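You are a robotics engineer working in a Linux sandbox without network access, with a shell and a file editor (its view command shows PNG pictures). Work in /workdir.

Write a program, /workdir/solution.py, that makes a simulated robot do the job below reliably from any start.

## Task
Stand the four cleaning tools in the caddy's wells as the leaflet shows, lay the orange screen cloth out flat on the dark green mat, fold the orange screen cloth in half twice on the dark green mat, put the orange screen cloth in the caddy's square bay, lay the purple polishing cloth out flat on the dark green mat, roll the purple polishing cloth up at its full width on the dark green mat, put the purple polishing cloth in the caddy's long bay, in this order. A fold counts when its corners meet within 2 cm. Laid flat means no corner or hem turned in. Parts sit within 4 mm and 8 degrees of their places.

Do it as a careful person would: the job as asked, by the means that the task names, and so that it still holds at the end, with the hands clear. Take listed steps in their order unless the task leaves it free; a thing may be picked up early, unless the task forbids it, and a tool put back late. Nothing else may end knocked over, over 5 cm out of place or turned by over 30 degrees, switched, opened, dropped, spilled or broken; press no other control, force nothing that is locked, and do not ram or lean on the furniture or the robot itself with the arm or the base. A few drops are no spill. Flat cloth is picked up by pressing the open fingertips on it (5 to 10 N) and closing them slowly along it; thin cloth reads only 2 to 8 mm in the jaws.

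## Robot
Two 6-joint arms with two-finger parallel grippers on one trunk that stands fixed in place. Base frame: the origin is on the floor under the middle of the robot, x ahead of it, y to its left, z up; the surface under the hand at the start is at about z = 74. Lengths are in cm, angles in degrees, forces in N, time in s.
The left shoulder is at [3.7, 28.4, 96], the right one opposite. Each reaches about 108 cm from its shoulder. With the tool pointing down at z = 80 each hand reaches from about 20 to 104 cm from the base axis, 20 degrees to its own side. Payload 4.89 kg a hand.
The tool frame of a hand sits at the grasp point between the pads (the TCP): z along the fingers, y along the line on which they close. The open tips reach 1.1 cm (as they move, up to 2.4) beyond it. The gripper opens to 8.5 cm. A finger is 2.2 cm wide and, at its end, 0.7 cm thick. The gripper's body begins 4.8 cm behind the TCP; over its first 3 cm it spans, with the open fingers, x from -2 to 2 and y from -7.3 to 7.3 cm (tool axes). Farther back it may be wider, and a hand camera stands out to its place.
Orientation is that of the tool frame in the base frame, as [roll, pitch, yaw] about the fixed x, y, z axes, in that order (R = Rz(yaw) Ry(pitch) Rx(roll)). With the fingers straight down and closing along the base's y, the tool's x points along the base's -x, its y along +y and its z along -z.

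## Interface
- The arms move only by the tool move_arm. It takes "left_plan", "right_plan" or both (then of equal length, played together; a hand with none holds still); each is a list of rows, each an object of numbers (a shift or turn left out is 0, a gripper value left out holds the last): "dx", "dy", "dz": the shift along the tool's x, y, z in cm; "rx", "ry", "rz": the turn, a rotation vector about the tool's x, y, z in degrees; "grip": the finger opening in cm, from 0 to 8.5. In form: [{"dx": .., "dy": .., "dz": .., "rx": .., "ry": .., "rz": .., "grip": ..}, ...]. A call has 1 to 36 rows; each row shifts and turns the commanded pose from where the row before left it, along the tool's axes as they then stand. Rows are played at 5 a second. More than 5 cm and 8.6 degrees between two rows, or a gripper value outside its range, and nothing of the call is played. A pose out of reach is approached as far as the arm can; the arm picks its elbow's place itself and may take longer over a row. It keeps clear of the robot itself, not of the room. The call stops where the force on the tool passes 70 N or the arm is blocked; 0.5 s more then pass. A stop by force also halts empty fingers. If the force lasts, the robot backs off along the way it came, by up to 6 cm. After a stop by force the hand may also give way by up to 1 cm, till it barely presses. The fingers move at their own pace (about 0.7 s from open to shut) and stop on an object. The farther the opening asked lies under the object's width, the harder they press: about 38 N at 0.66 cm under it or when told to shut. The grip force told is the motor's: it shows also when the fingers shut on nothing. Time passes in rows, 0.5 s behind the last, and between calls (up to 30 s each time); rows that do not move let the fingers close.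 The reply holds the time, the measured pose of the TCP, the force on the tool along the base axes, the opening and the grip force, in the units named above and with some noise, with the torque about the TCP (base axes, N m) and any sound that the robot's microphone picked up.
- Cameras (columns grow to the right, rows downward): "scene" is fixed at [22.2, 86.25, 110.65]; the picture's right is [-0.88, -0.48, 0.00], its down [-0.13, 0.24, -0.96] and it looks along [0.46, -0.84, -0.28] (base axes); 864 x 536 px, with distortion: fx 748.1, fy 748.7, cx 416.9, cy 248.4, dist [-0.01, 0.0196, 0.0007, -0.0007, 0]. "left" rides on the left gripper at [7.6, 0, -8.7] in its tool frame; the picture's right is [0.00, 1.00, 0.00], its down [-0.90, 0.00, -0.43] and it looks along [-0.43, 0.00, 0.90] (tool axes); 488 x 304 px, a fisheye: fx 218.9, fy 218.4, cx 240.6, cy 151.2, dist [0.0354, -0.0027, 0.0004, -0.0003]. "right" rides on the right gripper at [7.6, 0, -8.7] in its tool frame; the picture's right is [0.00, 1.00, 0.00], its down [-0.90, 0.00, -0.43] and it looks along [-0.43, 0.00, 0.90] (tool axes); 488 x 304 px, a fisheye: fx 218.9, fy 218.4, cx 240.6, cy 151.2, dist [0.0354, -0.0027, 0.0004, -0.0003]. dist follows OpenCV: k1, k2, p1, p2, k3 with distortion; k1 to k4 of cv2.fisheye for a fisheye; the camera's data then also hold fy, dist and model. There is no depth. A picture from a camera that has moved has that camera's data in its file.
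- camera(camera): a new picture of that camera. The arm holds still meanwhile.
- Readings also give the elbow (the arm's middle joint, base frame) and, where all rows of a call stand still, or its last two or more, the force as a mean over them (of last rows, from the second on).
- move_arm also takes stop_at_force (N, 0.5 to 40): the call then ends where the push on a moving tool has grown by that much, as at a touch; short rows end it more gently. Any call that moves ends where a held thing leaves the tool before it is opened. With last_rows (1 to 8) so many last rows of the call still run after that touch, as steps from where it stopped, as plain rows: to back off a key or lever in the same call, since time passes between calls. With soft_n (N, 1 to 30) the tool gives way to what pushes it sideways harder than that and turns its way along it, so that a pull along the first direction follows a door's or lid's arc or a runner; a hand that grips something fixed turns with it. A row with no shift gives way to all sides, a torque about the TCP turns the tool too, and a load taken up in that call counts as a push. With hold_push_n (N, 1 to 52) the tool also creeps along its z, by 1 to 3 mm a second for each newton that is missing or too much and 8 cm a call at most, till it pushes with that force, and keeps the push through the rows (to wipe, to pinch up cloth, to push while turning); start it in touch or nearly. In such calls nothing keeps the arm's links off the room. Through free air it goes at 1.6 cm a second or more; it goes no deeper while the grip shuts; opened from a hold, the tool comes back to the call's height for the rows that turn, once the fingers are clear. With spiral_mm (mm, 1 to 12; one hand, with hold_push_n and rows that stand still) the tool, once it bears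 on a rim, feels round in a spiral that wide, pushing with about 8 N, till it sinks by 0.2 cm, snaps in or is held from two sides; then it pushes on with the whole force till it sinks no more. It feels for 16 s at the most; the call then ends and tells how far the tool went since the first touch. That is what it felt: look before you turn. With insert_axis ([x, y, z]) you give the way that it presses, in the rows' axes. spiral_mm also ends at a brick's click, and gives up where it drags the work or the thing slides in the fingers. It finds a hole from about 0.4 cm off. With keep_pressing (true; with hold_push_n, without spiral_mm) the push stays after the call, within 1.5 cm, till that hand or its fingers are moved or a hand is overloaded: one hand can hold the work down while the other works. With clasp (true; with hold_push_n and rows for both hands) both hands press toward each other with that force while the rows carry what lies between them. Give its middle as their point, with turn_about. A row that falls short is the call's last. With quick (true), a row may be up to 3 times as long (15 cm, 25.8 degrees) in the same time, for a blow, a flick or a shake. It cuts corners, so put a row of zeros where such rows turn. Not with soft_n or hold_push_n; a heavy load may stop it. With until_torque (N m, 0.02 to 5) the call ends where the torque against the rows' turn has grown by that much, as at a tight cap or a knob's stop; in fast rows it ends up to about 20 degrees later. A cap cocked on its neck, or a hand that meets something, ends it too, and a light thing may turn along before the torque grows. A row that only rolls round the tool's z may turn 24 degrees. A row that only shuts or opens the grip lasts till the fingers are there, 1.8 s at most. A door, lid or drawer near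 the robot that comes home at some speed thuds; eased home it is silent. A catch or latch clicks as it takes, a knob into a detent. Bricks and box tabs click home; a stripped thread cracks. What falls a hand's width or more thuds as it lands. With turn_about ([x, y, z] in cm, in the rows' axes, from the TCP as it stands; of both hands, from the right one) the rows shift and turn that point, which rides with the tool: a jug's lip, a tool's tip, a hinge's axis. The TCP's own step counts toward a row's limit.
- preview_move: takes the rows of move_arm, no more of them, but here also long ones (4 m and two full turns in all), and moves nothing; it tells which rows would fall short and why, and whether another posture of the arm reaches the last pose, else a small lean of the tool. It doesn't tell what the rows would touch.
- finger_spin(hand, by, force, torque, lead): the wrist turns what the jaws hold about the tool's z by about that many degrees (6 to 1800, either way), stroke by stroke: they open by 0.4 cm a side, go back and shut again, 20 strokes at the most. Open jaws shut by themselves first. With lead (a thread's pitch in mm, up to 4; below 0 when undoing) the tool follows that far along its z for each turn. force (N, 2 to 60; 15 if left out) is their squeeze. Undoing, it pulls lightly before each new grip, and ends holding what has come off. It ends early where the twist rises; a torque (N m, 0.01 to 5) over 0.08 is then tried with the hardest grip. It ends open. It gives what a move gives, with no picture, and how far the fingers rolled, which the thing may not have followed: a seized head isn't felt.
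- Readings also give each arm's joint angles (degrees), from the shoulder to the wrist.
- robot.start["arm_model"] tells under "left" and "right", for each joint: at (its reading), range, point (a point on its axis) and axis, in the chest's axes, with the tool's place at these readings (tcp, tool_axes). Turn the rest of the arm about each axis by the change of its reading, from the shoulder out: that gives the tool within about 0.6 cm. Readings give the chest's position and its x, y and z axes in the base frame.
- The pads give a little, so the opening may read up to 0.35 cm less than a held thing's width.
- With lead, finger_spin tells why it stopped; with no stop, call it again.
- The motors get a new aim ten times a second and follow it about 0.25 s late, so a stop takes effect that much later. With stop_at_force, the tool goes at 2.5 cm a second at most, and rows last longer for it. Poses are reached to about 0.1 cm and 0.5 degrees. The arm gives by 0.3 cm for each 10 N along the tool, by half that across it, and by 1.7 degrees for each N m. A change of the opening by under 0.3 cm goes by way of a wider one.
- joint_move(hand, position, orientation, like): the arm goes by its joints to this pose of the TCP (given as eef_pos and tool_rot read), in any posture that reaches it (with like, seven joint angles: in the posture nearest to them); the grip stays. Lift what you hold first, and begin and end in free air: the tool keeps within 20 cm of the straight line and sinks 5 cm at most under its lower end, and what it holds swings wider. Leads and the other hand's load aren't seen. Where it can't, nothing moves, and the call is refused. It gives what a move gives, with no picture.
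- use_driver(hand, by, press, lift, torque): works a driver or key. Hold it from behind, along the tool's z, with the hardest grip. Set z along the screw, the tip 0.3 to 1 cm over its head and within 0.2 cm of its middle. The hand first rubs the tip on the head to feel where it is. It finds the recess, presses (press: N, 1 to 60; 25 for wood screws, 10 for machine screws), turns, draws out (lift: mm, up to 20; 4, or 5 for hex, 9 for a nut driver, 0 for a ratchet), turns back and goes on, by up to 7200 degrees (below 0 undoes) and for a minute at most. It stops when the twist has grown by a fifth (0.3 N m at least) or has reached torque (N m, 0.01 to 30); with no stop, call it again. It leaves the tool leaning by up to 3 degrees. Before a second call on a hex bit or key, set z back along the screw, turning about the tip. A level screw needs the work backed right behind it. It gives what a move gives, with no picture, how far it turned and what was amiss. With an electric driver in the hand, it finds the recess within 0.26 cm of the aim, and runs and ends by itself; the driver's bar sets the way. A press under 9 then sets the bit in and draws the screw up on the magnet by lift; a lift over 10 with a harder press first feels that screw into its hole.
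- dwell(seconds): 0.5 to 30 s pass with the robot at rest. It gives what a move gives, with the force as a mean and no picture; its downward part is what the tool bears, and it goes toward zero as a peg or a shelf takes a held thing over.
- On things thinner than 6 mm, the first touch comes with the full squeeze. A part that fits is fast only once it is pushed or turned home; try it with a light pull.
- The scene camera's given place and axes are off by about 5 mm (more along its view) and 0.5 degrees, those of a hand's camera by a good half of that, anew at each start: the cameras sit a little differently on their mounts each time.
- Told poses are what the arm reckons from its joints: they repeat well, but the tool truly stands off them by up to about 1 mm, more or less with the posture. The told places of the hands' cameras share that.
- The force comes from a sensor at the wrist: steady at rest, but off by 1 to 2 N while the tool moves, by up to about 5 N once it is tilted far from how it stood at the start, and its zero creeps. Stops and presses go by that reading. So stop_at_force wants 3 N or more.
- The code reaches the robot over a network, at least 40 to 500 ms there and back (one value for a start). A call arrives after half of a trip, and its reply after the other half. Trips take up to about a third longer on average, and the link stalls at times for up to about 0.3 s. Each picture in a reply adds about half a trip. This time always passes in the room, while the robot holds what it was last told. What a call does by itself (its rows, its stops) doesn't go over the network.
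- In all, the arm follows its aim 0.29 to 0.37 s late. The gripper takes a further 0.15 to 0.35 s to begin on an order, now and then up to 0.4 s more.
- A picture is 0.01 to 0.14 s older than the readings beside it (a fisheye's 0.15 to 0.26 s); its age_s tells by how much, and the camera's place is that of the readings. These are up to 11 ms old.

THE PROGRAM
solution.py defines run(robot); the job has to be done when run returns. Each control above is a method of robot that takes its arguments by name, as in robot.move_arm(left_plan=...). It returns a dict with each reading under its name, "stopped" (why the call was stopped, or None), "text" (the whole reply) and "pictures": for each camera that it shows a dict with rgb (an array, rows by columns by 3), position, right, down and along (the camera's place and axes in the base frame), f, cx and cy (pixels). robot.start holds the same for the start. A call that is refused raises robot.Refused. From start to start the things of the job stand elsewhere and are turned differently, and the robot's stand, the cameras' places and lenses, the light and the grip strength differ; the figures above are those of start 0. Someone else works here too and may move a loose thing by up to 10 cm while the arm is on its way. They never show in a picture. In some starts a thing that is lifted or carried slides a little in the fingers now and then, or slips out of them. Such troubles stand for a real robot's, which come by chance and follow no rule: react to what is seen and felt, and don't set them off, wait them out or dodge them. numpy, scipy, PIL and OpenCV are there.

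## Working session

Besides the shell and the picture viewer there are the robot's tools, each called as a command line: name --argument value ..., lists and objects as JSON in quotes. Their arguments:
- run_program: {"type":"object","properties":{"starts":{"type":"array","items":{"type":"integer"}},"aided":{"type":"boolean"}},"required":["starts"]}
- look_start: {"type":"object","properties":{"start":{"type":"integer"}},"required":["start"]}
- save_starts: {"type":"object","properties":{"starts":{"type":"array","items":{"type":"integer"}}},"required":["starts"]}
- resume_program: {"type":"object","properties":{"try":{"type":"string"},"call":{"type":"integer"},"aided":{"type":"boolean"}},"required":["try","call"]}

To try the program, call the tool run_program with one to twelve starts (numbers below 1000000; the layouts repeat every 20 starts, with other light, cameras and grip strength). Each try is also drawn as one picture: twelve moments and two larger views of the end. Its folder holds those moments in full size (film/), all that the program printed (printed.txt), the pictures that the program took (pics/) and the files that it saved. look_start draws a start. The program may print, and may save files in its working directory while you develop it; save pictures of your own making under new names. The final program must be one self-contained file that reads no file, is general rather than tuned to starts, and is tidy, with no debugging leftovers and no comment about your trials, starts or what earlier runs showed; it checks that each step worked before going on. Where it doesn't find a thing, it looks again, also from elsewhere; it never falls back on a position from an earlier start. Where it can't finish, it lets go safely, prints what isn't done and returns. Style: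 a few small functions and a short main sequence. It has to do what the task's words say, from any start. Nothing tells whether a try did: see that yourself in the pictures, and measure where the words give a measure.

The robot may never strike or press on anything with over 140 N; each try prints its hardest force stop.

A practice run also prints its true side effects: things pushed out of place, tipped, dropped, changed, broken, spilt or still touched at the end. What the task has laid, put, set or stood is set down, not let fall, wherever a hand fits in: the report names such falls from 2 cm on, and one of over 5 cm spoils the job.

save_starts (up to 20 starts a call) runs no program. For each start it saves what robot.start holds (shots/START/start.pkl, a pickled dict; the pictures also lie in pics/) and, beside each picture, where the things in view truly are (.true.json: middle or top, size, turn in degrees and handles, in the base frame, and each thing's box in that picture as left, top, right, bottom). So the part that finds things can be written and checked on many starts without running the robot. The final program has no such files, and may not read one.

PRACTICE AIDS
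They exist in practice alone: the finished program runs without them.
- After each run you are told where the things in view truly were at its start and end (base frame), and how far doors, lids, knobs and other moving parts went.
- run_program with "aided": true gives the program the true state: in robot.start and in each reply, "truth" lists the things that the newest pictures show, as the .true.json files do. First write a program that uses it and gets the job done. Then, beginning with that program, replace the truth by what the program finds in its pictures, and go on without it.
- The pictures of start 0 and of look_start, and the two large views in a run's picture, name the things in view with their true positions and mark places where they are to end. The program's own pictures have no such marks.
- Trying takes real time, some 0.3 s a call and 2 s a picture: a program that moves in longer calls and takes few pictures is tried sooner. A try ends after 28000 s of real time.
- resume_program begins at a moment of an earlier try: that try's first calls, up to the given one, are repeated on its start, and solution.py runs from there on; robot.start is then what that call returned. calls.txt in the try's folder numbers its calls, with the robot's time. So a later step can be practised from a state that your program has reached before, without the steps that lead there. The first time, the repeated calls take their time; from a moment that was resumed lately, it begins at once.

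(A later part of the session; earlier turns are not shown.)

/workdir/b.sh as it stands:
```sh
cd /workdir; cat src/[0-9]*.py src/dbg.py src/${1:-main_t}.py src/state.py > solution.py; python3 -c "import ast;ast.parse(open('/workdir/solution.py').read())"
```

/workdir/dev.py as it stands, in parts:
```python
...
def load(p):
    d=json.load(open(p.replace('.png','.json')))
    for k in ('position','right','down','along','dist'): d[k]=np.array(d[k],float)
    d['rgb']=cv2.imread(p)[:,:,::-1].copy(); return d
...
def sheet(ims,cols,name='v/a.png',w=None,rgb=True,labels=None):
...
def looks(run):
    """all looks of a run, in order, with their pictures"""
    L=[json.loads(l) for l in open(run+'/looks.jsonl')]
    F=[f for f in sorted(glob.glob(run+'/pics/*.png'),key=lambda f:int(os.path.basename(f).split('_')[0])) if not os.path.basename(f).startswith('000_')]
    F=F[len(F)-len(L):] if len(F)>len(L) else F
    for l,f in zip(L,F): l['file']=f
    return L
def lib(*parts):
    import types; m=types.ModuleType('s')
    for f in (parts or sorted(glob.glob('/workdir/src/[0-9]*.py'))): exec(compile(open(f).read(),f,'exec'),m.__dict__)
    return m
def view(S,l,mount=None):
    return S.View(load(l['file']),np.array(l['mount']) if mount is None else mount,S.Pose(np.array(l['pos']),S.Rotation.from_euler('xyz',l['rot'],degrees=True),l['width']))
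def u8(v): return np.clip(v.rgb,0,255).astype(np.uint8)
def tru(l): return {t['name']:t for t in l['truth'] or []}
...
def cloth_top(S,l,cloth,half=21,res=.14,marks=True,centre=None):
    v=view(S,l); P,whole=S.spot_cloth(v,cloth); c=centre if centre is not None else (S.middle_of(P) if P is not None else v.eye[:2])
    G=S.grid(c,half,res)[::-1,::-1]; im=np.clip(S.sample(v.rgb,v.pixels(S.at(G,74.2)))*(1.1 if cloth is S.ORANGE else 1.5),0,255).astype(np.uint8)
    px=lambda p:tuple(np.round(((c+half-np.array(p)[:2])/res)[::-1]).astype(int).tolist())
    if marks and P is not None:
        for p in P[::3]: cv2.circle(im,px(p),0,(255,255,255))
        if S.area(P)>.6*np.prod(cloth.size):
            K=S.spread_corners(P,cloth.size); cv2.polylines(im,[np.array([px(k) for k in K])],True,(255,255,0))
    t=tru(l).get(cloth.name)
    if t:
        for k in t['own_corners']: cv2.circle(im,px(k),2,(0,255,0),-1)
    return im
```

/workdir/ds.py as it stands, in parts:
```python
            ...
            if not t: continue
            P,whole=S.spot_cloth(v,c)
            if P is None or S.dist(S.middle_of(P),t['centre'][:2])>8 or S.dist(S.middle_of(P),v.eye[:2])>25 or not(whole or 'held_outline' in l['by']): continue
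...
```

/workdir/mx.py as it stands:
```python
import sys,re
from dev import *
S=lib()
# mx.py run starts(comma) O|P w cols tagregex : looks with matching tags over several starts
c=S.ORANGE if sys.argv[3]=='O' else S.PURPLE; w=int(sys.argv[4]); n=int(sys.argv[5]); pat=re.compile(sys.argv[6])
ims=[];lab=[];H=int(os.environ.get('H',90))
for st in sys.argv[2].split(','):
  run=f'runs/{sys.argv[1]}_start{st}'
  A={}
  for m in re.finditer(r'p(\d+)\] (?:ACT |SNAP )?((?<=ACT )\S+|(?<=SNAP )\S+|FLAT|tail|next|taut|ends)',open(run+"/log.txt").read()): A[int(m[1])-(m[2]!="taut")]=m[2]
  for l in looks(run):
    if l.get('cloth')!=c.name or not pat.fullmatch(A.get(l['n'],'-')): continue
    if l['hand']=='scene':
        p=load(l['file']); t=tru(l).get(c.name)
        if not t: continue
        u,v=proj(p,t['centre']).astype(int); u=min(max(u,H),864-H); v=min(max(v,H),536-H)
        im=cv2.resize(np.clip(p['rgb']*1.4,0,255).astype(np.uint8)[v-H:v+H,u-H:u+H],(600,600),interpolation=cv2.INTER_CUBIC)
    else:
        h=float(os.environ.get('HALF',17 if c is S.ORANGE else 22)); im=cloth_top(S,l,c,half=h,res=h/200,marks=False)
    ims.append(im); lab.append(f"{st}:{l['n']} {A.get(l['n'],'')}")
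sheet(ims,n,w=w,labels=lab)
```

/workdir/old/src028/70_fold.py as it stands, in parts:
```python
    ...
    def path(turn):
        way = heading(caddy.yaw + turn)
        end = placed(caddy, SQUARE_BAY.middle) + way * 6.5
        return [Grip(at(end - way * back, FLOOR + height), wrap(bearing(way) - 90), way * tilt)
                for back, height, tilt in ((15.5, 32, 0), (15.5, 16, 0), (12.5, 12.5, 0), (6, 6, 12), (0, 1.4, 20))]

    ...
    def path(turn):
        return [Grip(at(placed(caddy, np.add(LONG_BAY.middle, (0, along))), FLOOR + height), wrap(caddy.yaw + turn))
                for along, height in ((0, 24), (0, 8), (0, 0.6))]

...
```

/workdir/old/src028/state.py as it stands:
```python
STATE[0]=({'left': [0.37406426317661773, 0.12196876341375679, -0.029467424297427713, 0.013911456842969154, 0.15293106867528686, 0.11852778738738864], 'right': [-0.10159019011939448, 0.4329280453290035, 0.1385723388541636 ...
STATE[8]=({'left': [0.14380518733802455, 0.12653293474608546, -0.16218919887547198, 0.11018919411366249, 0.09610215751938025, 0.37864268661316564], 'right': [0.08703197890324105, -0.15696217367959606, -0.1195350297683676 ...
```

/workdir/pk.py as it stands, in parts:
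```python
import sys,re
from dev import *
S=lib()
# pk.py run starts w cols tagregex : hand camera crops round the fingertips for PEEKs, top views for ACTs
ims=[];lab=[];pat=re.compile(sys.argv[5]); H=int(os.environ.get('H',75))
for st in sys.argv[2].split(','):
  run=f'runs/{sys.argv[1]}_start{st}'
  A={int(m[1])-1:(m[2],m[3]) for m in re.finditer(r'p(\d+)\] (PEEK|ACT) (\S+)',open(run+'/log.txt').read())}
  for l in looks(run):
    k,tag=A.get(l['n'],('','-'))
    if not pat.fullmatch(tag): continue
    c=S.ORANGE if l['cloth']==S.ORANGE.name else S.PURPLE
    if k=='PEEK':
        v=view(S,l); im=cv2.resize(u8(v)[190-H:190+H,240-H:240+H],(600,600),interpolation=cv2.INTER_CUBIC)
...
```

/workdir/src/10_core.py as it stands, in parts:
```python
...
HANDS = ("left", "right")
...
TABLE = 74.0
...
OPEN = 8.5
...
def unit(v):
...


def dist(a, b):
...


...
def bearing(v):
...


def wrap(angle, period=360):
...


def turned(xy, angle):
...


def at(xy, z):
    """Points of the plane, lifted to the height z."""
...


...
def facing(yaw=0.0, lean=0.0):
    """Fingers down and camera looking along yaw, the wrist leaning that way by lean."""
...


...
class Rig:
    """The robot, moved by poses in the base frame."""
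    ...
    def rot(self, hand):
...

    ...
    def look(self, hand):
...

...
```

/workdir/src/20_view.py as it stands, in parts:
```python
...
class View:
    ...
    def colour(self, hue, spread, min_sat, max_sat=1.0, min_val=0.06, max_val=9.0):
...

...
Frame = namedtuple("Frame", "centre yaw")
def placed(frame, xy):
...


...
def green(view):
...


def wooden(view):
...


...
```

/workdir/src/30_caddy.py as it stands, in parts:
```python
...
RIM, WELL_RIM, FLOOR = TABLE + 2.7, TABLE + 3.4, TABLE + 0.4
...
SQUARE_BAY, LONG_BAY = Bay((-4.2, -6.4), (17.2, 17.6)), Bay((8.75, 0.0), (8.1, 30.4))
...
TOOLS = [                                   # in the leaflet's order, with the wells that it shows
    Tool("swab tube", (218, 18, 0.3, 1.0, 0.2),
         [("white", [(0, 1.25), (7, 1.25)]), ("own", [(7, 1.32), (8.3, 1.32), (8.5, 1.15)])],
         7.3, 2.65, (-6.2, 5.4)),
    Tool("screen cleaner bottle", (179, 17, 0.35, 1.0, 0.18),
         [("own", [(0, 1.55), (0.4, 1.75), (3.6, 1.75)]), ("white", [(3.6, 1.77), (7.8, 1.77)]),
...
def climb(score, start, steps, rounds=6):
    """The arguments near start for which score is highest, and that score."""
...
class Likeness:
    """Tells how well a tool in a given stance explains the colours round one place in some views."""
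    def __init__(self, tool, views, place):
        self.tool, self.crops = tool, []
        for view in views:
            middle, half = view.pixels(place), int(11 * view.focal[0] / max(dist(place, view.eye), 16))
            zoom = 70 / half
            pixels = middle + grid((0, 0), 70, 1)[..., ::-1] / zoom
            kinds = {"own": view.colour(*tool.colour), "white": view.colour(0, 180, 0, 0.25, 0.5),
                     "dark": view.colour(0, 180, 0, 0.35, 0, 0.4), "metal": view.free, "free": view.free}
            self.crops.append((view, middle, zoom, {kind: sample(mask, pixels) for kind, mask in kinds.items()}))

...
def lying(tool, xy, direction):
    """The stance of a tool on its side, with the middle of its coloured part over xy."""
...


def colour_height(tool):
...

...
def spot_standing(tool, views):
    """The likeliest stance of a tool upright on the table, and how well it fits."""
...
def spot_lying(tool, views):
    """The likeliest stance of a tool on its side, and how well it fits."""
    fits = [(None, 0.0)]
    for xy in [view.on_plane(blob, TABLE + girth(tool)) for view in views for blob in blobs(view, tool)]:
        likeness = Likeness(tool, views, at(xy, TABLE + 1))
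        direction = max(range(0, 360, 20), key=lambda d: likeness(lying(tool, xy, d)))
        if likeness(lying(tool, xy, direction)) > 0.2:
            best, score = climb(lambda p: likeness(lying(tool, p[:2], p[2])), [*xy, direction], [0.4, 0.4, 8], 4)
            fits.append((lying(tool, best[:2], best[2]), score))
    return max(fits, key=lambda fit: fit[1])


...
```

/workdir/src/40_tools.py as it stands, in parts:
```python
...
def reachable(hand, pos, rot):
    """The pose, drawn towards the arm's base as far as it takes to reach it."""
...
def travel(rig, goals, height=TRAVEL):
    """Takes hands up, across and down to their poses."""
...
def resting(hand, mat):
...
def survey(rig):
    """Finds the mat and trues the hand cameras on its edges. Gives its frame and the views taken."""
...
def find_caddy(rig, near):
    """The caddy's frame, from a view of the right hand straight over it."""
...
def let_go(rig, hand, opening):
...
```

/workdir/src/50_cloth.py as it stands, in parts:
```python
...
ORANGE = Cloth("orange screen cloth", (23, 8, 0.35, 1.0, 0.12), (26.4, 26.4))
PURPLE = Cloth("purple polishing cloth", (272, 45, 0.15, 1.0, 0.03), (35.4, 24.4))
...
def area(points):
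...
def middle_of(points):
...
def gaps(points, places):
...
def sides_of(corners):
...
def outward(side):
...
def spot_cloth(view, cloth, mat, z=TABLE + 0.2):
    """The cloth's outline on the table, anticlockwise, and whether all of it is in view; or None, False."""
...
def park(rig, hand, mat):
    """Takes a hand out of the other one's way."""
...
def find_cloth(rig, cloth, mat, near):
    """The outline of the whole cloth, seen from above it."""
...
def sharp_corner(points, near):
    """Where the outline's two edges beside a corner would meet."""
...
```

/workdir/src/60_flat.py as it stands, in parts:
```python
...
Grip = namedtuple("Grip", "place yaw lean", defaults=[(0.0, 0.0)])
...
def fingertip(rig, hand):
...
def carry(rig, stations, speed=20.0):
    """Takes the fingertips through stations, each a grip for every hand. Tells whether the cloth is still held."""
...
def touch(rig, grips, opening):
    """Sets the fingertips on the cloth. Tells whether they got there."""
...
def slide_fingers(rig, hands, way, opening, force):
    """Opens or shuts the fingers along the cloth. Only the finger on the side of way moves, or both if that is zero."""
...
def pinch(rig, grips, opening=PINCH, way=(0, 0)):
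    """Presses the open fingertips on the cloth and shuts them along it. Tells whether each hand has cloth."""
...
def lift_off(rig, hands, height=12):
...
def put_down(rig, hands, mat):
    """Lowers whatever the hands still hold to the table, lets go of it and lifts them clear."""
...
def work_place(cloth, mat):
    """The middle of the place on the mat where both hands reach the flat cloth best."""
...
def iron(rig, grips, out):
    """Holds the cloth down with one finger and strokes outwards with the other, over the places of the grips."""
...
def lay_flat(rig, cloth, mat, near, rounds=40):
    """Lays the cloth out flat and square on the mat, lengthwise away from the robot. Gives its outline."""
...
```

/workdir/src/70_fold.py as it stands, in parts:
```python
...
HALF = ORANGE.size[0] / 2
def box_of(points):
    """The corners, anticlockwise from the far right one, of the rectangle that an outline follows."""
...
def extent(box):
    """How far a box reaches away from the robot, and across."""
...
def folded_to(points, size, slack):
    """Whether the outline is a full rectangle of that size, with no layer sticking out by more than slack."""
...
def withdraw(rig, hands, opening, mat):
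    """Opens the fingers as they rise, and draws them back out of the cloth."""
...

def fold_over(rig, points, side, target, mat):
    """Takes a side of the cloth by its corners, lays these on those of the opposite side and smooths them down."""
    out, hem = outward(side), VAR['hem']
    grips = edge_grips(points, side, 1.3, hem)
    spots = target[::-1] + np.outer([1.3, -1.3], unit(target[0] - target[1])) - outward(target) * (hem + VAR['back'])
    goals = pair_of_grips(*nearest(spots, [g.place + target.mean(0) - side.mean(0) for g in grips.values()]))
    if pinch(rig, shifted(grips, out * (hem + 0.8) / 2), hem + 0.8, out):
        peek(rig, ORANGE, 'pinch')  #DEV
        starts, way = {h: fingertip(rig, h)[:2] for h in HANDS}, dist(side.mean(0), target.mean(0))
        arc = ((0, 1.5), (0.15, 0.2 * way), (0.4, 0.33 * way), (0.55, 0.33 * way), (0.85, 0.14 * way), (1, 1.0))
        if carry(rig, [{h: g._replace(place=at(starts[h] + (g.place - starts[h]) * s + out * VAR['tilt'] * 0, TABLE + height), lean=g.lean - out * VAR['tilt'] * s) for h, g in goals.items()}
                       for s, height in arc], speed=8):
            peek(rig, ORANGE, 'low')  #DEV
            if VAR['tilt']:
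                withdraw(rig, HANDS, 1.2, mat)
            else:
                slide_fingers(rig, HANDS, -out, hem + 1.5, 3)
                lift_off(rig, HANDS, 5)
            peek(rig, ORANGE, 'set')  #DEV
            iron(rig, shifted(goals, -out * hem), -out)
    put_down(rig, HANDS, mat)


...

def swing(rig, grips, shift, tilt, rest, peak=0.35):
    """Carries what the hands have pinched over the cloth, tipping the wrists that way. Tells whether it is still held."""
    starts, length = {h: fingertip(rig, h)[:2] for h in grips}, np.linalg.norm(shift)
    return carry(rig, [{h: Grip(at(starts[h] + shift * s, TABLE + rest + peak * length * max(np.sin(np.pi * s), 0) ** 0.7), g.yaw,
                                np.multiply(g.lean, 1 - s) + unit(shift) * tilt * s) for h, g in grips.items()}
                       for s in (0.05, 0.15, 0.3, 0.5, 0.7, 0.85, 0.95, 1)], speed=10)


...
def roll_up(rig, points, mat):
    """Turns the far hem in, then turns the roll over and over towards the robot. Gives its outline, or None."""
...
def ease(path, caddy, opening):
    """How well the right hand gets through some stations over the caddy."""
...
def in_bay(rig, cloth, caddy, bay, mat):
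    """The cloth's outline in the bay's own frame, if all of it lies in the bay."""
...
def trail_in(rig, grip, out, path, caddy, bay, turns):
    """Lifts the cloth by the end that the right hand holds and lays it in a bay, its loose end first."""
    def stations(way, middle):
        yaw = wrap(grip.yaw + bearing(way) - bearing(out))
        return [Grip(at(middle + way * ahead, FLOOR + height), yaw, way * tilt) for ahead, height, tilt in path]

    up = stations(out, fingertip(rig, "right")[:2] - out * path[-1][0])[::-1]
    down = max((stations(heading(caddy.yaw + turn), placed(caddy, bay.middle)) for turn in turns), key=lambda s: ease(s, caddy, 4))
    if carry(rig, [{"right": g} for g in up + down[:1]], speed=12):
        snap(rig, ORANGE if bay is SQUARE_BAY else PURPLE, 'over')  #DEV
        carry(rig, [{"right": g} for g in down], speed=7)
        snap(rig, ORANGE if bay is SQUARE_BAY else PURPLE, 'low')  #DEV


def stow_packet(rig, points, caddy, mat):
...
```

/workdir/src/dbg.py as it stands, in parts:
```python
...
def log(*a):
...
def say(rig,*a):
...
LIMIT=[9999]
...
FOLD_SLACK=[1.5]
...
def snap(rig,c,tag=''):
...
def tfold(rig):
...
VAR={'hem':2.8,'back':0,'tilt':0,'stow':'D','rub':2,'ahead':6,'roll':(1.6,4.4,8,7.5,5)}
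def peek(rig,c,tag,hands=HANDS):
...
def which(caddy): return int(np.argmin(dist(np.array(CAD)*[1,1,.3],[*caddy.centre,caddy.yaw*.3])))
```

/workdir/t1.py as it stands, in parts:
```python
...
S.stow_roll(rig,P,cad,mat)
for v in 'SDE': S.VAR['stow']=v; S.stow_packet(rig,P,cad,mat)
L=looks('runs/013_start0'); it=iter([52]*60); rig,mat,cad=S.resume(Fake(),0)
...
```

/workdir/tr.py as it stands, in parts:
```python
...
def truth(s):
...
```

```bash
cd /workdir; sed -i 's/v=view(S,l); P,whole=S.spot_cloth(v,cloth);/v=view(S,l); P,whole=S.spot_cloth(v,cloth,S.Frame(np.array([55.,5]),0));/' dev.py; sed -i 's/S.spot_cloth(v,c)/S.spot_cloth(v,c,S.Frame(np.array([55.,5]),0))/' ds.py; python3 pk.py 029 8 240 7 '\w+'; cat runs/029_start8/log.txt | cut -c1-260
```

```text
[579s/1041 p1] pinched [0.23, 0.23] [0.19, 0.23]
[580s/1049 p2] SNAP pinch [[72.8, 22.4, 74.1], [72.9, -0.9, 74.1], [46.7, -0.6, 74.4], [47.0, 22.6, 74.1]] 75.8 [0.23, 0.23]
[580s/1051 p3] PEEK pinch
[580s/1054 p4] PEEK pinch
[588s/1080 p5] SNAP low [[72.7, 1.7, 74.3], [72.9, -1.2, 74.3], [46.8, -0.9, 74.1], [46.7, 1.8, 74.7]] 76.7 [0.23, 0.23]
[588s/1082 p6] PEEK low
[588s/1084 p7] PEEK low
[598s/1108 p8] SNAP set [[72.5, 0.1, 76.5], [72.8, -1.5, 74.1], [46.7, -1.2, 74.1], [47.0, 0.9, 75.6]] 76.5 [4.33, 4.33]
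[598s/1109 p9] PEEK set
[598s/1111 p10] PEEK set
[618s/1151 p11] ACT folded [27.25, 13.73] [0.59, 0.85, 0.49, 0.68] TF [ 0.7  2.  25.7 26.  26.  26.2] top 2.0
[630s/1179 p11] pinched [0.48, 0.97] [0.21, 0.27]
[631s/1188 p12] SNAP pinch [[72.7, -1.7, 74.7], [72.9, -1.5, 74.1], [49.1, -1.6, 74.1], [49.3, -1.4, 76.3]] 76.3 [0.48, 0.97]
[631s/1191 p13] PEEK pinch
[631s/1195 p14] PEEK pinch
[640s/1229 p15] SNAP low [[73.2, -1.6, 74.4], [73.1, -1.4, 74.1], [64.2, 0.7, 77.4], [71.2, -1.3, 76.7]] 77.9 [0.48, 0.88]
[640s/1231 p16] PEEK low
[640s/1234 p17] PEEK low
   TXT 644.1 left hand out of reach, approached as far as the arm can: row 7 (row 7: joint 3 at its end (1 is at the shoulder); short by 1.1 cm and 0.0 degrees)
   TXT 644.1 right hand out of reach, approached as far as the arm can: row 7 (row 7: joint 3 at its end (1 is at the shoulder); short by 0.9 cm and 0.0 degrees)
[648s/1252 p18] SNAP set [[73.4, -1.6, 74.7], [73.2, -1.5, 74.1], [65.7, 0.0, 77.3], [69.3, -3.8, 87.2]] 87.2 [1.15, 1.24]
[648s/1254 p19] PEEK set
[648s/1256 p20] PEEK set
[672s/1310 p21] ACT folded [14.57, 17.4] [4.48, 5.58, 1.97, 1.39] TF [0.4 5.1 5.3 5.5 9.3 9.6] top 3.1
```

View /workdir/v/a.png

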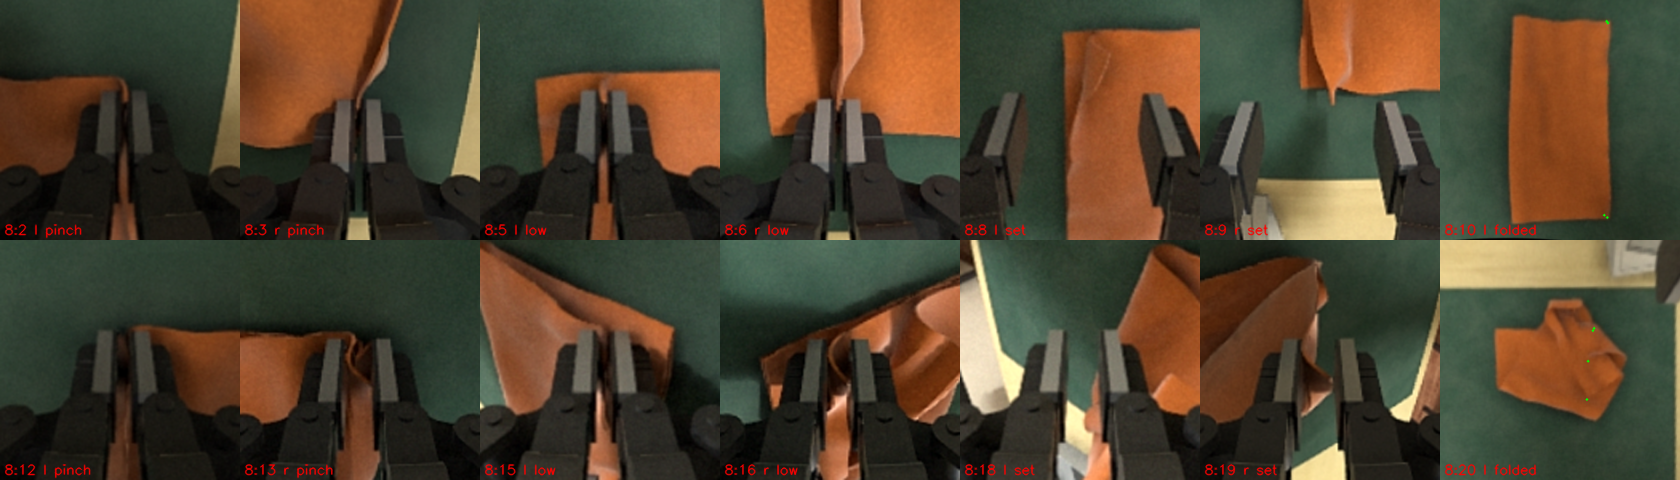

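```bash
cd /workdir; ls old old/src028; grep -n "def stow_packet" -A28 old/src028/70_fold.py | cut -c1-200; grep -l "STOWED" runs/*/log.txt | tr '\n' ' '; H=70 python3 mx.py 028 0,1,2,3,4,5,6,9,10,11 P 200 8 'rolled|clamp|over|low|set|bay'
```

```text
old:
src028

old/src028:
10_core.py
20_view.py
30_caddy.py
40_tools.py
50_cloth.py
60_flat.py
70_fold.py
base0.py
dbg.py
main_f.py
main_p.py
main_t.py
state.py
144:def stow_packet(rig, points, caddy):
145-    """Hangs the folded cloth by its closed corner and trails it along a diagonal of the square bay."""
146-    def path(turn):
147-        way = heading(caddy.yaw + turn)
148-        end = placed(caddy, SQUARE_BAY.middle) + way * 6.5
149-        return [Grip(at(end - way * back, FLOOR + height), wrap(bearing(way) - 90), way * tilt)
150-                for back, height, tilt in ((15.5, 32, 0), (15.5, 16, 0), (12.5, 12.5, 0), (6, 6, 12), (0, 1.4, 20))]
151-
152-    box = box_of(points)
153-    out = unit(box[2] - box.mean(0))
154-    grip = Grip(box[2] - out * 3, bearing(out) - 90)
155-    if pinch(rig, {"right": grip}, 5):
156-        lifted = [Grip(at(grip.place - out * back, TABLE + height), grip.yaw) for back, height in ((4, 10), (8, 32))]
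157-        best = max(map(path, (45, 135, -135, -45)), key=lambda p: ease(p, caddy, 4))
158-        carry(rig, [{"right": g} for g in lifted + best[:1]], speed=15)
159-        snap(rig, ORANGE, 'over')  #DEV
160-        carry(rig, [{"right": g} for g in best], speed=9)
161-        snap(rig, ORANGE, 'low')  #DEV
162-    withdraw(rig, ["right"], 4)
163-    snap(rig, ORANGE, 'set')  #DEV
164-    points = in_bay(rig, ORANGE, caddy, SQUARE_BAY)
165-    return points is not None and folded_to(points, (HALF, HALF), 2.0)
166-
167-
168-def stow_roll(rig, points, caddy):
169-    """Takes the roll round its middle and sets it down in the long bay."""
170-    def path(turn):
171-        return [Grip(at(placed(caddy, np.add(LONG_BAY.middle, (0, along))), FLOOR + height), wrap(caddy.yaw + turn))
172-                for along, height in ((0, 24), (0, 8), (0, 0.6))]
runs/028_start0/log.txt runs/028_start1/log.txt runs/028_start10/log.txt runs/028_start11/log.txt runs/028_start2/log.txt runs/028_start3/log.txt runs/028_start4/log.txt runs/028_start5/log.txt runs/028_start6/log.txt runs/028_start9/log.txt 
```

View /workdir/v/a.png

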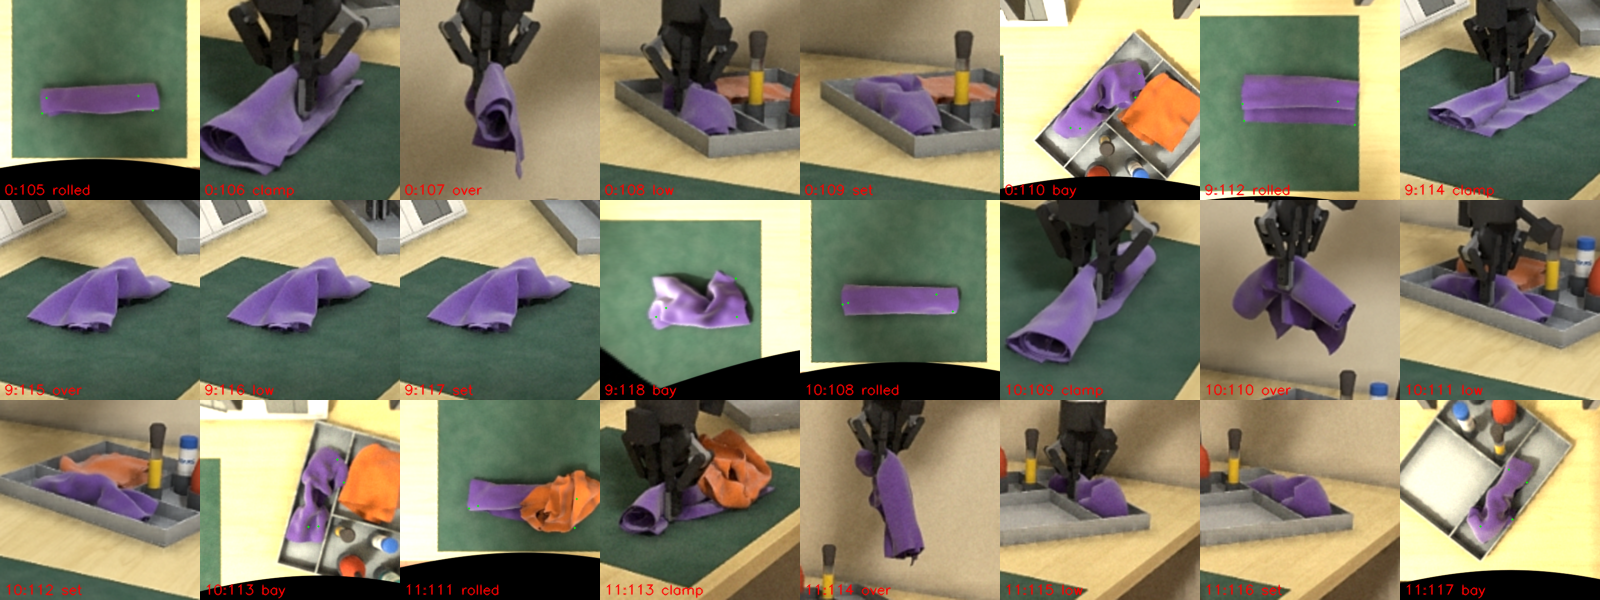

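```bash
cd /workdir; cut -c1-220 runs/028_start8/log.txt | head -40; cat > /tmp/a.py <<'E'
import sys; sys.path.insert(0,'/workdir')
from dev import *
S=lib(); L=looks('runs/028_start8'); F=[l for l in L if 'find_tool' in l['by']]
print([l['n'] for l in F])
T=S.TOOLS[2]
for a,b in zip(F[::2],F[1::2]):
    V=[view(S,a),view(S,b)]; print(a['n'],S.spot_standing(T,V),tru(b).get(T.name,{}).get('centre'),tru(b).get(T.name,{}).get('tilt'))
sheet([u8(view(S,l)) for l in F[:6]],3,labels=[l['n'] for l in F])
E
python3 /tmp/a.py
```

```text
[34s/37 p11] 8 {'open': 6, 'apex': True, 'roll': (1.4, 4.4, 22, 7.5, 5.3)}
[50s/68 p13] swab tube 0.78 true-est [-0.1  -0.04] z [74.0, 82.5] tilt 0
[58s/74 p13] width 2.65
[70s/89 p16] over well [0.09, -0.05] 0.72 true-est [-0.11  0.09] z [80.4, 88.9] tilt 0
[75s/94 p16] down [0.03, -0.05, 0.52]
[82s/105 p17] seated 0.84 0 true-est [-0.   -0.06] z [74.4, 82.9] tilt 0
[92s/118 p19] screen cleaner bottle 0.77 true-est [-0.04  0.01] z [74.0, 86.4] tilt 0
[102s/125 p19] width 3.59
[115s/141 p22] over well [-0.11, -0.13] 0.85 true-est [-0.03  0.01] z [80.5, 92.9] tilt 0
[119s/145 p22] down [0.05, -0.04, 0.48]
[127s/153 p23] seated 0.68 0 true-est [0.03 0.07] z [74.4, 86.8] tilt 0
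[136s/162 p25] keyboard brush 0.8 true-est [-0.06 -0.01] z [74.0, 86.1] tilt 0
[143s/167 p25] width 2.31
   STOP 146.1 stopped in row 6 (right hand): the held thing left the tool; the commanded pose is now the measured one
[158s/183 p27] fallen keyboard brush [53.47, -12.3, 74.87] 21.0 [0.0, 0.0, 1.0] true-est [-4.62 -1.76] z [73.2, 76.9] tilt 88
[168s/193 p27] width 1.81
CRASH Traceback (most recent call last):
  File "solution.py", line 1476, in run
    try: main(robot)
         ~~~~^^^^^^^
  File "solution.py", line 1507, in main
    caddy=stand_tools(rig,mat,caddy,views); say(rig,'TOOLS done')
  File "solution.py", line 831, in stand_tools
    stances[tool.name] = find_tool(rig, tool, mat, rig.pos("right"))
                         ~~~~~~~~~^^^^^^^^^^^^^^^^^^^^^^^^^^^^^^^^^^
  File "solution.py", line 814, in find_tool
    raise Failed(f"the {tool.name} was not found")
<run_path>.Failed: the keyboard brush was not found

[25, 26, 27, 28, 29, 30, 31, 32, 33, 34, 35, 36, 37, 38, 39, 40]
25 (Stance(foot=array([ 56.83, -11.33,  74.  ]), axis=array([0., 0., 1.])), np.float32(0.24924587)) [54.5, -11.9, 75.1] 88
27 (Stance(foot=array([47.  ,  9.18, 74.  ]), axis=array([0., 0., 1.])), np.float32(0.27451834)) [45.5, 7.2, 80.0] 180
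29 (Stance(foot=array([44.09, 10.94, 74.  ]), axis=array([0., 0., 1.])), np.float32(0.4658747)) [45.5, 7.2, 80.0] 180
31 (Stance(foot=array([47.22,  3.58, 74.  ]), axis=array([0., 0., 1.])), np.float32(0.34564173)) [45.5, 7.2, 80.0] 180
33 (None, 0.0) [45.5, 7.2, 80.0] 180
35 (Stance(foot=array([42.76,  4.  , 74.  ]), axis=array([0., 0., 1.])), np.float32(0.40068355)) [45.5, 7.2, 80.0] 180
37 (Stance(foot=array([47.5 ,  9.84, 74.  ]), axis=array([0., 0., 1.])), np.float32(0.33376366)) [45.5, 7.2, 80.0] 180
39 (None, 0.0) [45.5, 7.2, 80.0] 180
```

View /workdir/v/a.png

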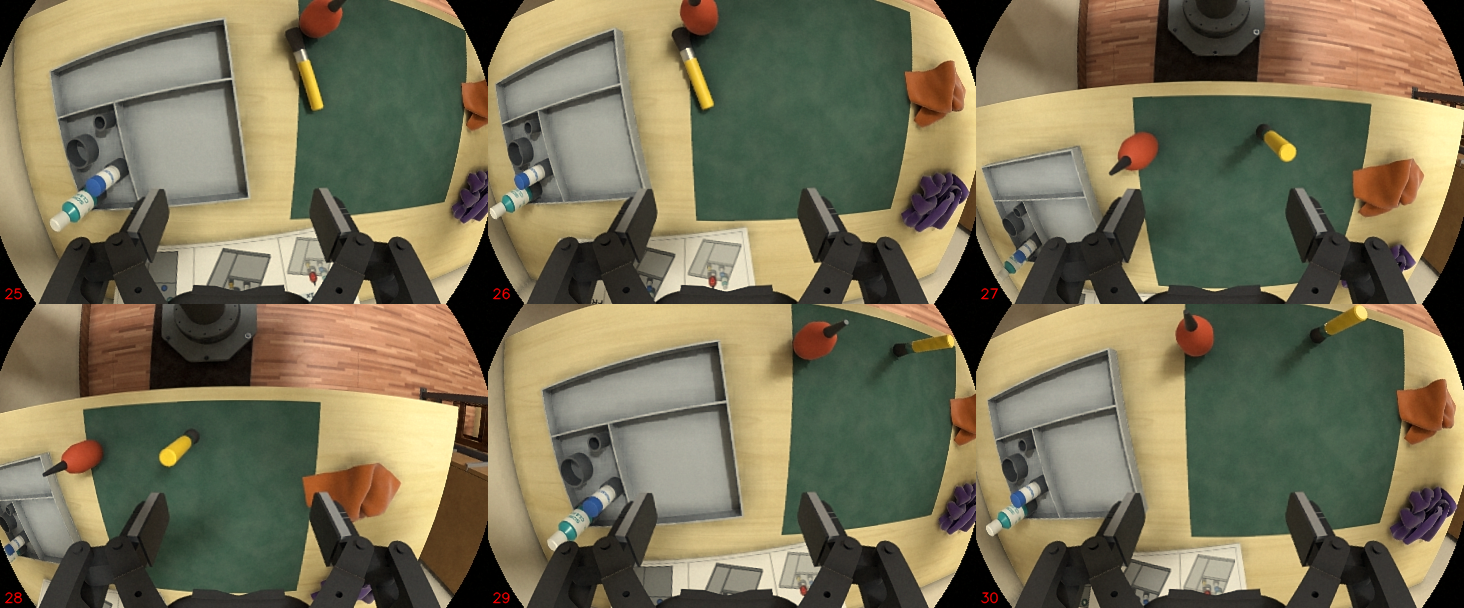

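```bash
cd /workdir; python3 - <<'E'
import re
p='src/30_caddy.py'; s=open(p).read()
s=s.replace('''            kinds = {"own": view.colour(*tool.colour), "white": view.colour(0, 180, 0, 0.25, 0.5),
                     "dark": view.colour(0, 180, 0, 0.35, 0, 0.4), "metal": view.free, "free": view.free}''',
'''            kinds = {"own": view.colour(*tool.colour), "white": view.colour(0, 180, 0, 0.25, 0.5),
                     "dark": view.colour(0, 180, 0, 0.35, 0, 0.4) & ~green(view),
                     "metal": view.free & ~green(view) & ~wooden(view), "free": view.free}''')
s=s.replace('''            best, score = climb(lambda p: likeness(lying(tool, p[:2], p[2])), [*xy, direction], [0.4, 0.4, 8], 4)
            fits.append((lying(tool, best[:2], best[2]), score))''',
'''            for way in (direction, direction + 180):
                best, score = climb(lambda p: likeness(lying(tool, p[:2], p[2])), [*xy, way], [0.4, 0.4, 8], 4)
                fits.append((lying(tool, best[:2], best[2]), score))''')
open(p,'w').write(s)
E
cat > /tmp/a.py <<'E'
import sys; sys.path.insert(0,'/workdir')
from dev import *
for S in (lib(*sorted(glob.glob('old/src028/[0-9]*.py'))),lib()):
    L=looks('runs/028_start8'); T=S.TOOLS[2]; V=[view(S,L[25]),view(S,L[26])]
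    st,sc=S.spot_lying(T,V); print(st,sc)
    xy=(st.foot+st.axis*S.colour_height(T))[:2]; lk=S.Likeness(T,V,S.at(xy,75))
    print([lk(S.lying(T,xy,S.bearing(st.axis)+d)) for d in (0,180)])
    for k,n in enumerate((11,17,23)): print(S.spot_standing(S.TOOLS[k],[view(S,L[n]),view(S,L[n+1])]))
E
python3 /tmp/a.py
```

```text
Stance(foot=array([ 53.47, -12.3 ,  74.87]), axis=array([0.93, 0.36, 0.  ])) 0.9065248
[np.float32(0.9083803), np.float32(0.8695457)]
(Stance(foot=array([ 76.31, -16.13,  74.  ]), axis=array([0., 0., 1.])), np.float32(0.77637106))
(Stance(foot=array([64.5 ,  6.59, 74.  ]), axis=array([0., 0., 1.])), np.float32(0.7673262))
(Stance(foot=array([ 62.41, -14.09,  74.  ]), axis=array([0., 0., 1.])), np.float32(0.79651713))
Stance(foot=array([60.12, -9.84, 74.87]), axis=array([-0.94, -0.34,  0.  ])) 0.8685917
[np.float32(0.8685917), np.float32(0.8013515)]
(Stance(foot=array([ 76.31, -16.13,  74.  ]), axis=array([0., 0., 1.])), np.float32(0.77637106))
(Stance(foot=array([64.5 ,  6.59, 74.  ]), axis=array([0., 0., 1.])), np.float32(0.7673262))
(Stance(foot=array([ 62.41, -14.09,  74.  ]), axis=array([0., 0., 1.])), np.float32(0.7852286))
```

```bash
cd /workdir; python3 - <<'E'
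p='src/70_fold.py'; s=open(p).read()
a=s.index('def fold_over'); b=s.index('def swing')
s=s[:a]+'''def fold_over(rig, side, target, shares, mat):
    """Takes a side of the cloth at some shares of its length, lays it on the opposite side and smooths it down."""
    def grips_on(edge, shift):
        yaw = wrap(bearing(edge[1] - edge[0]) + 45, 180) - 45
        return {h: Grip(edge[0] + share * (edge[1] - edge[0]) + shift, yaw) for h, share in shares.items()}

    out, hem, way = outward(side), VAR['hem'], dist(side.mean(0), target.mean(0))
    goals = grips_on(target[::-1], out * (hem - 0.3))
    if pinch(rig, grips_on(side, out * (0.8 - hem) / 2), hem + 0.8, out):
        peek(rig, ORANGE, 'pinch', shares)  #DEV
        starts = {h: fingertip(rig, h)[:2] for h in shares}
        arc = ((0, 1.5), (0.15, 0.2 * way), (0.4, 0.33 * way), (0.6, 0.33 * way), (0.95, 0.16 * way), (1, 1.0))
        if carry(rig, [{h: Grip(at(starts[h] + (g.place - starts[h]) * s, TABLE + height), g.yaw, -out * VAR['tilt'] * s)
                        for h, g in goals.items()} for s, height in arc], speed=8):
            peek(rig, ORANGE, 'low', shares)  #DEV
            if VAR['tilt']:
                withdraw(rig, shares, 3, mat)
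            else:
                slide_fingers(rig, shares, -out, hem + 2, 3)
                lift_off(rig, shares, 5)
            peek(rig, ORANGE, 'set', shares)  #DEV
            iron(rig, grips_on(target[::-1], 0), -out)
            snap(rig, ORANGE, 'ironed')  #DEV
            shares = {h: 0.05 + 0.9 * (s > 0.6) + 0.05 * (len(shares) == 1) for h, s in shares.items()}  #DEV
            iron(rig, grips_on(target[::-1], 0), -out)  #DEV
            snap(rig, ORANGE, 'ironed2')  #DEV
    put_down(rig, HANDS, mat)


def fold_twice(rig, points, mat):
    """Folds the flat cloth's far half onto the near, then the right half onto the left. Gives the outline, or None."""
    first, second = VAR['along']
    for size, held, shares in (((HALF, 2 * HALF), 0, {"left": 1 - first, "right": first}), ((HALF, HALF), 3, {"left": second})):
        sides = sides_of(np.array([sharp_corner(points, corner) for corner in box_of(points)]))
        fold_over(rig, sides[held], sides[held - 2], shares, mat)
        points = find_cloth(rig, ORANGE, mat, middle_of(points))
        say(rig, 'ACT', 'folded', extent(box_of(points)), gaps(points, box_of(points)), tfold(rig))  #DEV
        if not folded_to(points, size, FOLD_SLACK[0]):
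            return None
    return points


'''+s[b:]
a=s.index('def stow_packet')
s=s[:a]+'''def lift_in(rig, grip, caddy, bay, turns):
    """Carries the cloth that the right hand holds by its middle over a bay and lowers it in."""
    def stations(turn):
        return [Grip(at(placed(caddy, bay.middle), FLOOR + height), wrap(caddy.yaw + turn)) for height in (22, 7, 1)]

    down = max(map(stations, turns), key=lambda s: ease(s, caddy, 7))
    up = [Grip(at(grip.place, TABLE + height), grip.yaw) for height in (3, 22)]
    if carry(rig, [{"right": g} for g in up + down[:2]], speed=12) or rig.asked["right"] > 0:
        snap(rig, ORANGE if bay is SQUARE_BAY else PURPLE, 'over')  #DEV
        carry(rig, [{"right": down[2]}], speed=4)
        snap(rig, ORANGE if bay is SQUARE_BAY else PURPLE, 'low')  #DEV
        return True


def stow_packet(rig, points, caddy, mat):
    """Takes the folded cloth by its four corners, so that they stay together, and lays it in the square bay."""
    box = np.roll(box_of(points), -VAR['loose'], 0)
    out, turns = unit(box[0] - box[2]), (45, 135, -135, -45)
    if VAR['stow'] in 'XY':
        grip = Grip(box.mean(0), wrap(bearing(box[1] - box[0]) + 90 * (VAR['stow'] == 'Y') + 30, 180) - 30)
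        if pinch(rig, {"right": grip}, OPEN):
            peek(rig, ORANGE, 'clamp', ["right"])  #DEV
            if lift_in(rig, grip, caddy, SQUARE_BAY, (0, 90, 180, 270)):
                slide_fingers(rig, ["right"], (0, 0), OPEN, 5)
                lift_off(rig, ["right"])
        put_down(rig, ["right"], mat)
    else:
        if VAR['stow'] == 'S':
            grip, opening, way, back = Grip(box[0] - out * 3.2, wrap(bearing(out), 180)), 7, (0, 0), 15.8
        elif VAR['stow'] == 'D':
            grip, opening, way, back = Grip(box[0] - out * 2.5, wrap(bearing(out) + 90, 180)), 6, out, 14
        else:
            out, turns = outward(box[[3, 0]]), (0, 90, 180, 270)
            grip, opening, way, back = Grip(box[[3, 0]].mean(0) - out * 1.5, wrap(bearing(out) + 90, 180)), 4.6, out, 10.2
        half = 9.5 if back > 12 else 6.9
        if pinch(rig, {"right": grip}, opening, way):
            peek(rig, ORANGE, 'clamp', ["right"])  #DEV
            start, end = -half - 0.5, back - half
            path = ((start, back + 16, -15), (start, back + 1, -15), (start + 0.3 * back, 0.85 * back, -20), (end - 0.25 * back, 0.4 * back, -15), (end, 0.8, 0))
            side = rig.rot("right").inv().apply(at(way, 0))
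            if trail_in(rig, grip, out, path, caddy, SQUARE_BAY, turns):
                slide_fingers(rig, ["right"], rig.rot("right").apply(side)[:2], opening - 0.8, 4)
                lift_off(rig, ["right"])
        put_down(rig, ["right"], mat)
    snap(rig, ORANGE, 'set')  #DEV
    points = in_bay(rig, ORANGE, caddy, SQUARE_BAY, mat)
    return points is not None and folded_to(points, (HALF, HALF), 2.0)


def stow_roll(rig, points, caddy, mat):
    """Takes the roll near one end and lays it along the long bay."""
    box = box_of(points)
    out, ahead = unit(box[0] - box[1]), VAR['ahead']
    grip, back = Grip(box.mean(0) + out * ahead, bearing(out)), 12.4 + ahead
    if not ahead:
        touch(rig, {"right": grip}, OPEN)
        slide_fingers(rig, ["right"], (0, 0), VAR['gentle'], 4)
        snap(rig, PURPLE, 'clamp')  #DEV
        lift_in(rig, grip, caddy, LONG_BAY, (90, -90))
    elif pinch(rig, {"right": grip}, OPEN):
        snap(rig, PURPLE, 'clamp')  #DEV
        path = ((-9, back + 15, -20), (-9, back + 1, -20), (-4, 0.8 * back, -20), (ahead - 3, 0.35 * back, -15), (ahead + 0.5, 0.8, 0))
        trail_in(rig, grip, out, path, caddy, LONG_BAY, (90, -90))
    withdraw(rig, ["right"], 5, mat)
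    snap(rig, PURPLE, 'set')  #DEV
    points = in_bay(rig, PURPLE, caddy, LONG_BAY, mat)
    return points is not None and np.ptp(points[:, 1]) > PURPLE.size[1] - 2.5


'''
s=s.replace('''        carry(rig, [{"right": g} for g in down], speed=7)
        snap(rig, ORANGE if bay is SQUARE_BAY else PURPLE, 'low')  #DEV
''','''        carry(rig, [{"right": g} for g in down], speed=7)
        snap(rig, ORANGE if bay is SQUARE_BAY else PURPLE, 'low')  #DEV
        return True
''')
open(p,'w').write(s)
E
cat > src/main_f.py <<'E'
def guarded(f):
    try: f()
    except Exception:
        import traceback; log('CRASH',traceback.format_exc())
def fake_caddy(c,bay,yaw): return Frame(c-turned(bay.middle,yaw),yaw)
def main(robot):
    rig=Rig(robot); FOLD_SLACK[0]=4; END=640
    mat,views=survey(rig)
    travel(rig, {"left": resting("left", mat)})
    caddy = find_caddy(rig, mat.centre + [3, -47]); k=which(caddy)
    VAR.update(dict(zip(('along','hem','tilt'),[((.2,.5),2.6,0),((.2,.5),2.6,48),((.07,.3),2.2,48),((.12,.38),3.6,48)][k%4])),loose=2,rub=(2,4)[k//2%2],
               roll=[(1.6,4.4,8,7.5,5),(1.1,3.5,8,7.2,5.8)][k//3%2]); say(rig,k,VAR)
    pickle.dump((rig.mount,tuple(mat),tuple(caddy)),open('state.pkl','wb'))
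    def dump(P):
        park(rig,'left',mat); pinch(rig,{'right':Grip(P.mean(0),0)},7)
        travel(rig,{'right':reachable('right',at(placed(caddy,SQUARE_BAY.middle),TABLE+8),facing())},TABLE+34); let_go(rig,'right',8.5)
    def corners(): return np.array(rig.truth[ORANGE.name]['own_corners'])
    def orange():
        LIMIT[0]=END; near=mat.centre+[-7,33]; P=None
        while P is None:
            P=lay_flat(rig,ORANGE,mat,near); say(rig,'FLAT',area(P)/np.prod(ORANGE.size)); near=mat.centre
            if rig.state['clock']>END+25 or area(P)<0.93*np.prod(ORANGE.size): return
            P=fold_twice(rig,P,mat)
        park(rig,'left',mat)
        order=['XYS','YDX','SXE','DYS','EXD','YSX'][k%6]
        for i,v in enumerate(order):
            K=corners(); last=i==2 or rig.state['clock']>END+40 or (i and dist(K[:,None],K).max()>5)
            VAR.update(stow=v,loose=int(np.argmin(dist(box_of(P),K.mean(0)[:2]))))
            say(rig,'STOWED',v,stow_packet(rig,P,caddy if last else fake_caddy(work_place(ORANGE,mat),SQUARE_BAY,0),mat),tfold(rig))
            if last: break
            P=spot_cloth(rig.look('right'),ORANGE,mat)[0]
    def purple():
        LIMIT[0]=END-50
        P=lay_flat(rig,PURPLE,mat,mat.centre+[16,32]); say(rig,'FLAT',area(P)/np.prod(PURPLE.size))
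        if area(P)<0.9*np.prod(PURPLE.size) or np.ptp(P[:,0])<30 or rig.state['clock']>END-20: return
        P=roll_up(rig,P,mat)
        if P is None: P=find_cloth(rig,PURPLE,mat,mat.centre)
        park(rig,'left',mat)
        if extent(box_of(P))[0]>11: return dump(P)
        for i,(a,g) in enumerate([[(0,2.6),(0,1.8),(6,0)],[(0,2.1),(9.5,0),(6,0)]][k//3%2]):
            last=i==2 or rig.state['clock']>END+40; VAR.update(ahead=a,gentle=g)
            say(rig,'STOWED',a,g,stow_roll(rig,P,caddy if last else fake_caddy(work_place(ORANGE,mat),LONG_BAY,0),mat))
            if last: break
            P=spot_cloth(rig.look('right'),PURPLE,mat)[0]
    for f in ((purple,orange) if k%3==0 else (orange,purple)):
        if rig.state['clock']<END-150: guarded(f)
E
sh b.sh main_f; sed -i "s/^VAR={.*/VAR={'hem':2.8,'along':(.2,.5),'loose':2,'tilt':48,'stow':'D','rub':2,'ahead':6,'gentle':2,'roll':(1.6,4.4,8,7.5,5)}/" src/dbg.py; sh b.sh main_f; sed -i "s/for v in 'SDE'/S.VAR['ahead']=0; S.stow_roll(rig,P,cad,mat)\nfor v in 'SDEXY'/" t1.py; python3 t1.py; python3 - <<'E'
import json,glob
for f in sorted(glob.glob('/workdir/shots/*/pics/000_scene.true.json'),key=lambda f:int(f.split('/')[3]))[:20]:
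    T=json.load(open(f)); T=T if isinstance(T,list) else T.get('things',T)
    d={t['name']:t for t in T}; m=[t for n,t in d.items() if 'mat' in n][0]['centre']
    print(f.split('/')[3],m[:2],[(n[:5],round(t['centre'][0]-m[0]),round(t['centre'][1]-m[1])) for n,t in d.items() if n in('swab tube','screen cleaner bottle','keyboard brush','air blower')])
E
```

```text
ACT open | tail 48.19 | ACT lay | ACT lay | ACT drag | ACT unfurl | ACT unfurl | ACT drag | ACT unfurl | 6.116411547505351 t 245.1999999999998
ACT folded | ACT folded | 8.715195073395265 t 90.10000000000002
ACT bay | ACT bay | ACT bay | ACT bay | ACT bay | ACT bay | ACT bay | ACT rolled | 6.0666604533576844 t 190.29999999999995Traceback (most recent call last):
  File "<stdin>", line 4, in <module>
KeyError: 'centre'
```

```bash
cd /workdir; python3 - <<'E'
import json,glob
for f in sorted(glob.glob('/workdir/shots/*/pics/000_scene.true.json'),key=lambda f:int(f.split('/')[3]))[:20]:
    T=json.load(open(f)); T=T if isinstance(T,list) else T.get('things',T)
    d={t['name']:t for t in T}; M=[t for n,t in d.items() if 'mat' in n][0]; c=lambda t:t.get('centre') or t.get('top') or t.get('middle') or [v for v in t.values() if isinstance(v,list)][0]
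    m=c(M)
    print(f.split('/')[3],m[:2],[(round(c(t)[0]-m[0]),round(c(t)[1]-m[1])) for n,t in d.items() if n in('swab tube','screen cleaner bottle','keyboard brush','air blower')])
E
```

```text
0 [64.8, 2.0] [(-5, -17), (10, 0), (2, -23), (11, -9)]
1 [74.8, 2.0] [(1, -21), (-5, -6), (-9, -22), (6, -13)]
2 [69.8, -3.0] [(5, -32), (-14, -8), (-8, -22), (5, -9)]
3 [59.8, -3.0] [(-4, -6), (-16, -12), (4, -24), (0, -16)]
4 [69.8, -3.0] [(-10, -16), (-4, -7), (-9, -25), (8, -2)]
5 [74.8, 2.0] [(0, -12), (22, -1), (-5, -26), (14, -20)]
6 [54.8, 2.0] [(-8, -7), (9, -16), (-11, -24), (10, 6)]
7 [54.8, 12.0] [(8, -5), (-13, -26), (1, -20), (21, 2)]
8 [59.8, 7.0] [(16, -23), (5, 0), (2, -21), (-12, -18)]
9 [69.8, 12.0] [(4, -4), (17, -18), (-3, -26), (22, -25)]
10 [69.8, -3.0] [(4, -15), (-2, -10), (4, -26), (14, -11)]
11 [74.8, 7.0] [(2, -11), (11, -21), (-5, -22), (10, 1)]
12 [69.8, -3.0] [(0, -7), (7, -9), (0, -22), (11, 4)]
13 [69.8, 7.0] [(-14, -12), (14, -20), (-9, -25), (5, -17)]
14 [64.8, -3.0] [(3, -12), (2, -19), (-2, -26), (11, -5)]
15 [64.8, -3.0] [(-2, -12), (20, -16), (3, -22), (-4, -6)]
16 [54.8, -3.0] [(-12, -21), (10, -19), (-5, -21), (17, -20)]
17 [64.8, -8.0] [(-6, -14), (4, -24), (-10, -22), (2, -1)]
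18 [74.8, 7.0] [(3, -13), (-10, -20), (-4, -23), (17, -22)]
19 [54.8, -8.0] [(-7, -18), (3, -20), (-10, -25), (0, -10)]
```

```bash
cd /workdir; sed -i "s/END=640/END=820/; s/\['XYS','YDX','SXE','DYS','EXD','YSX'\]/['XYS','YDX','SXE','EYS','XEY','DYS']/; s/^    pickle.dump((rig.mount/    caddy=stand_tools(rig,mat,caddy,views); say(rig,'TOOLS done')\n    pickle.dump((rig.mount/" src/main_f.py; sh b.sh main_f
```

```text
(no output)
```

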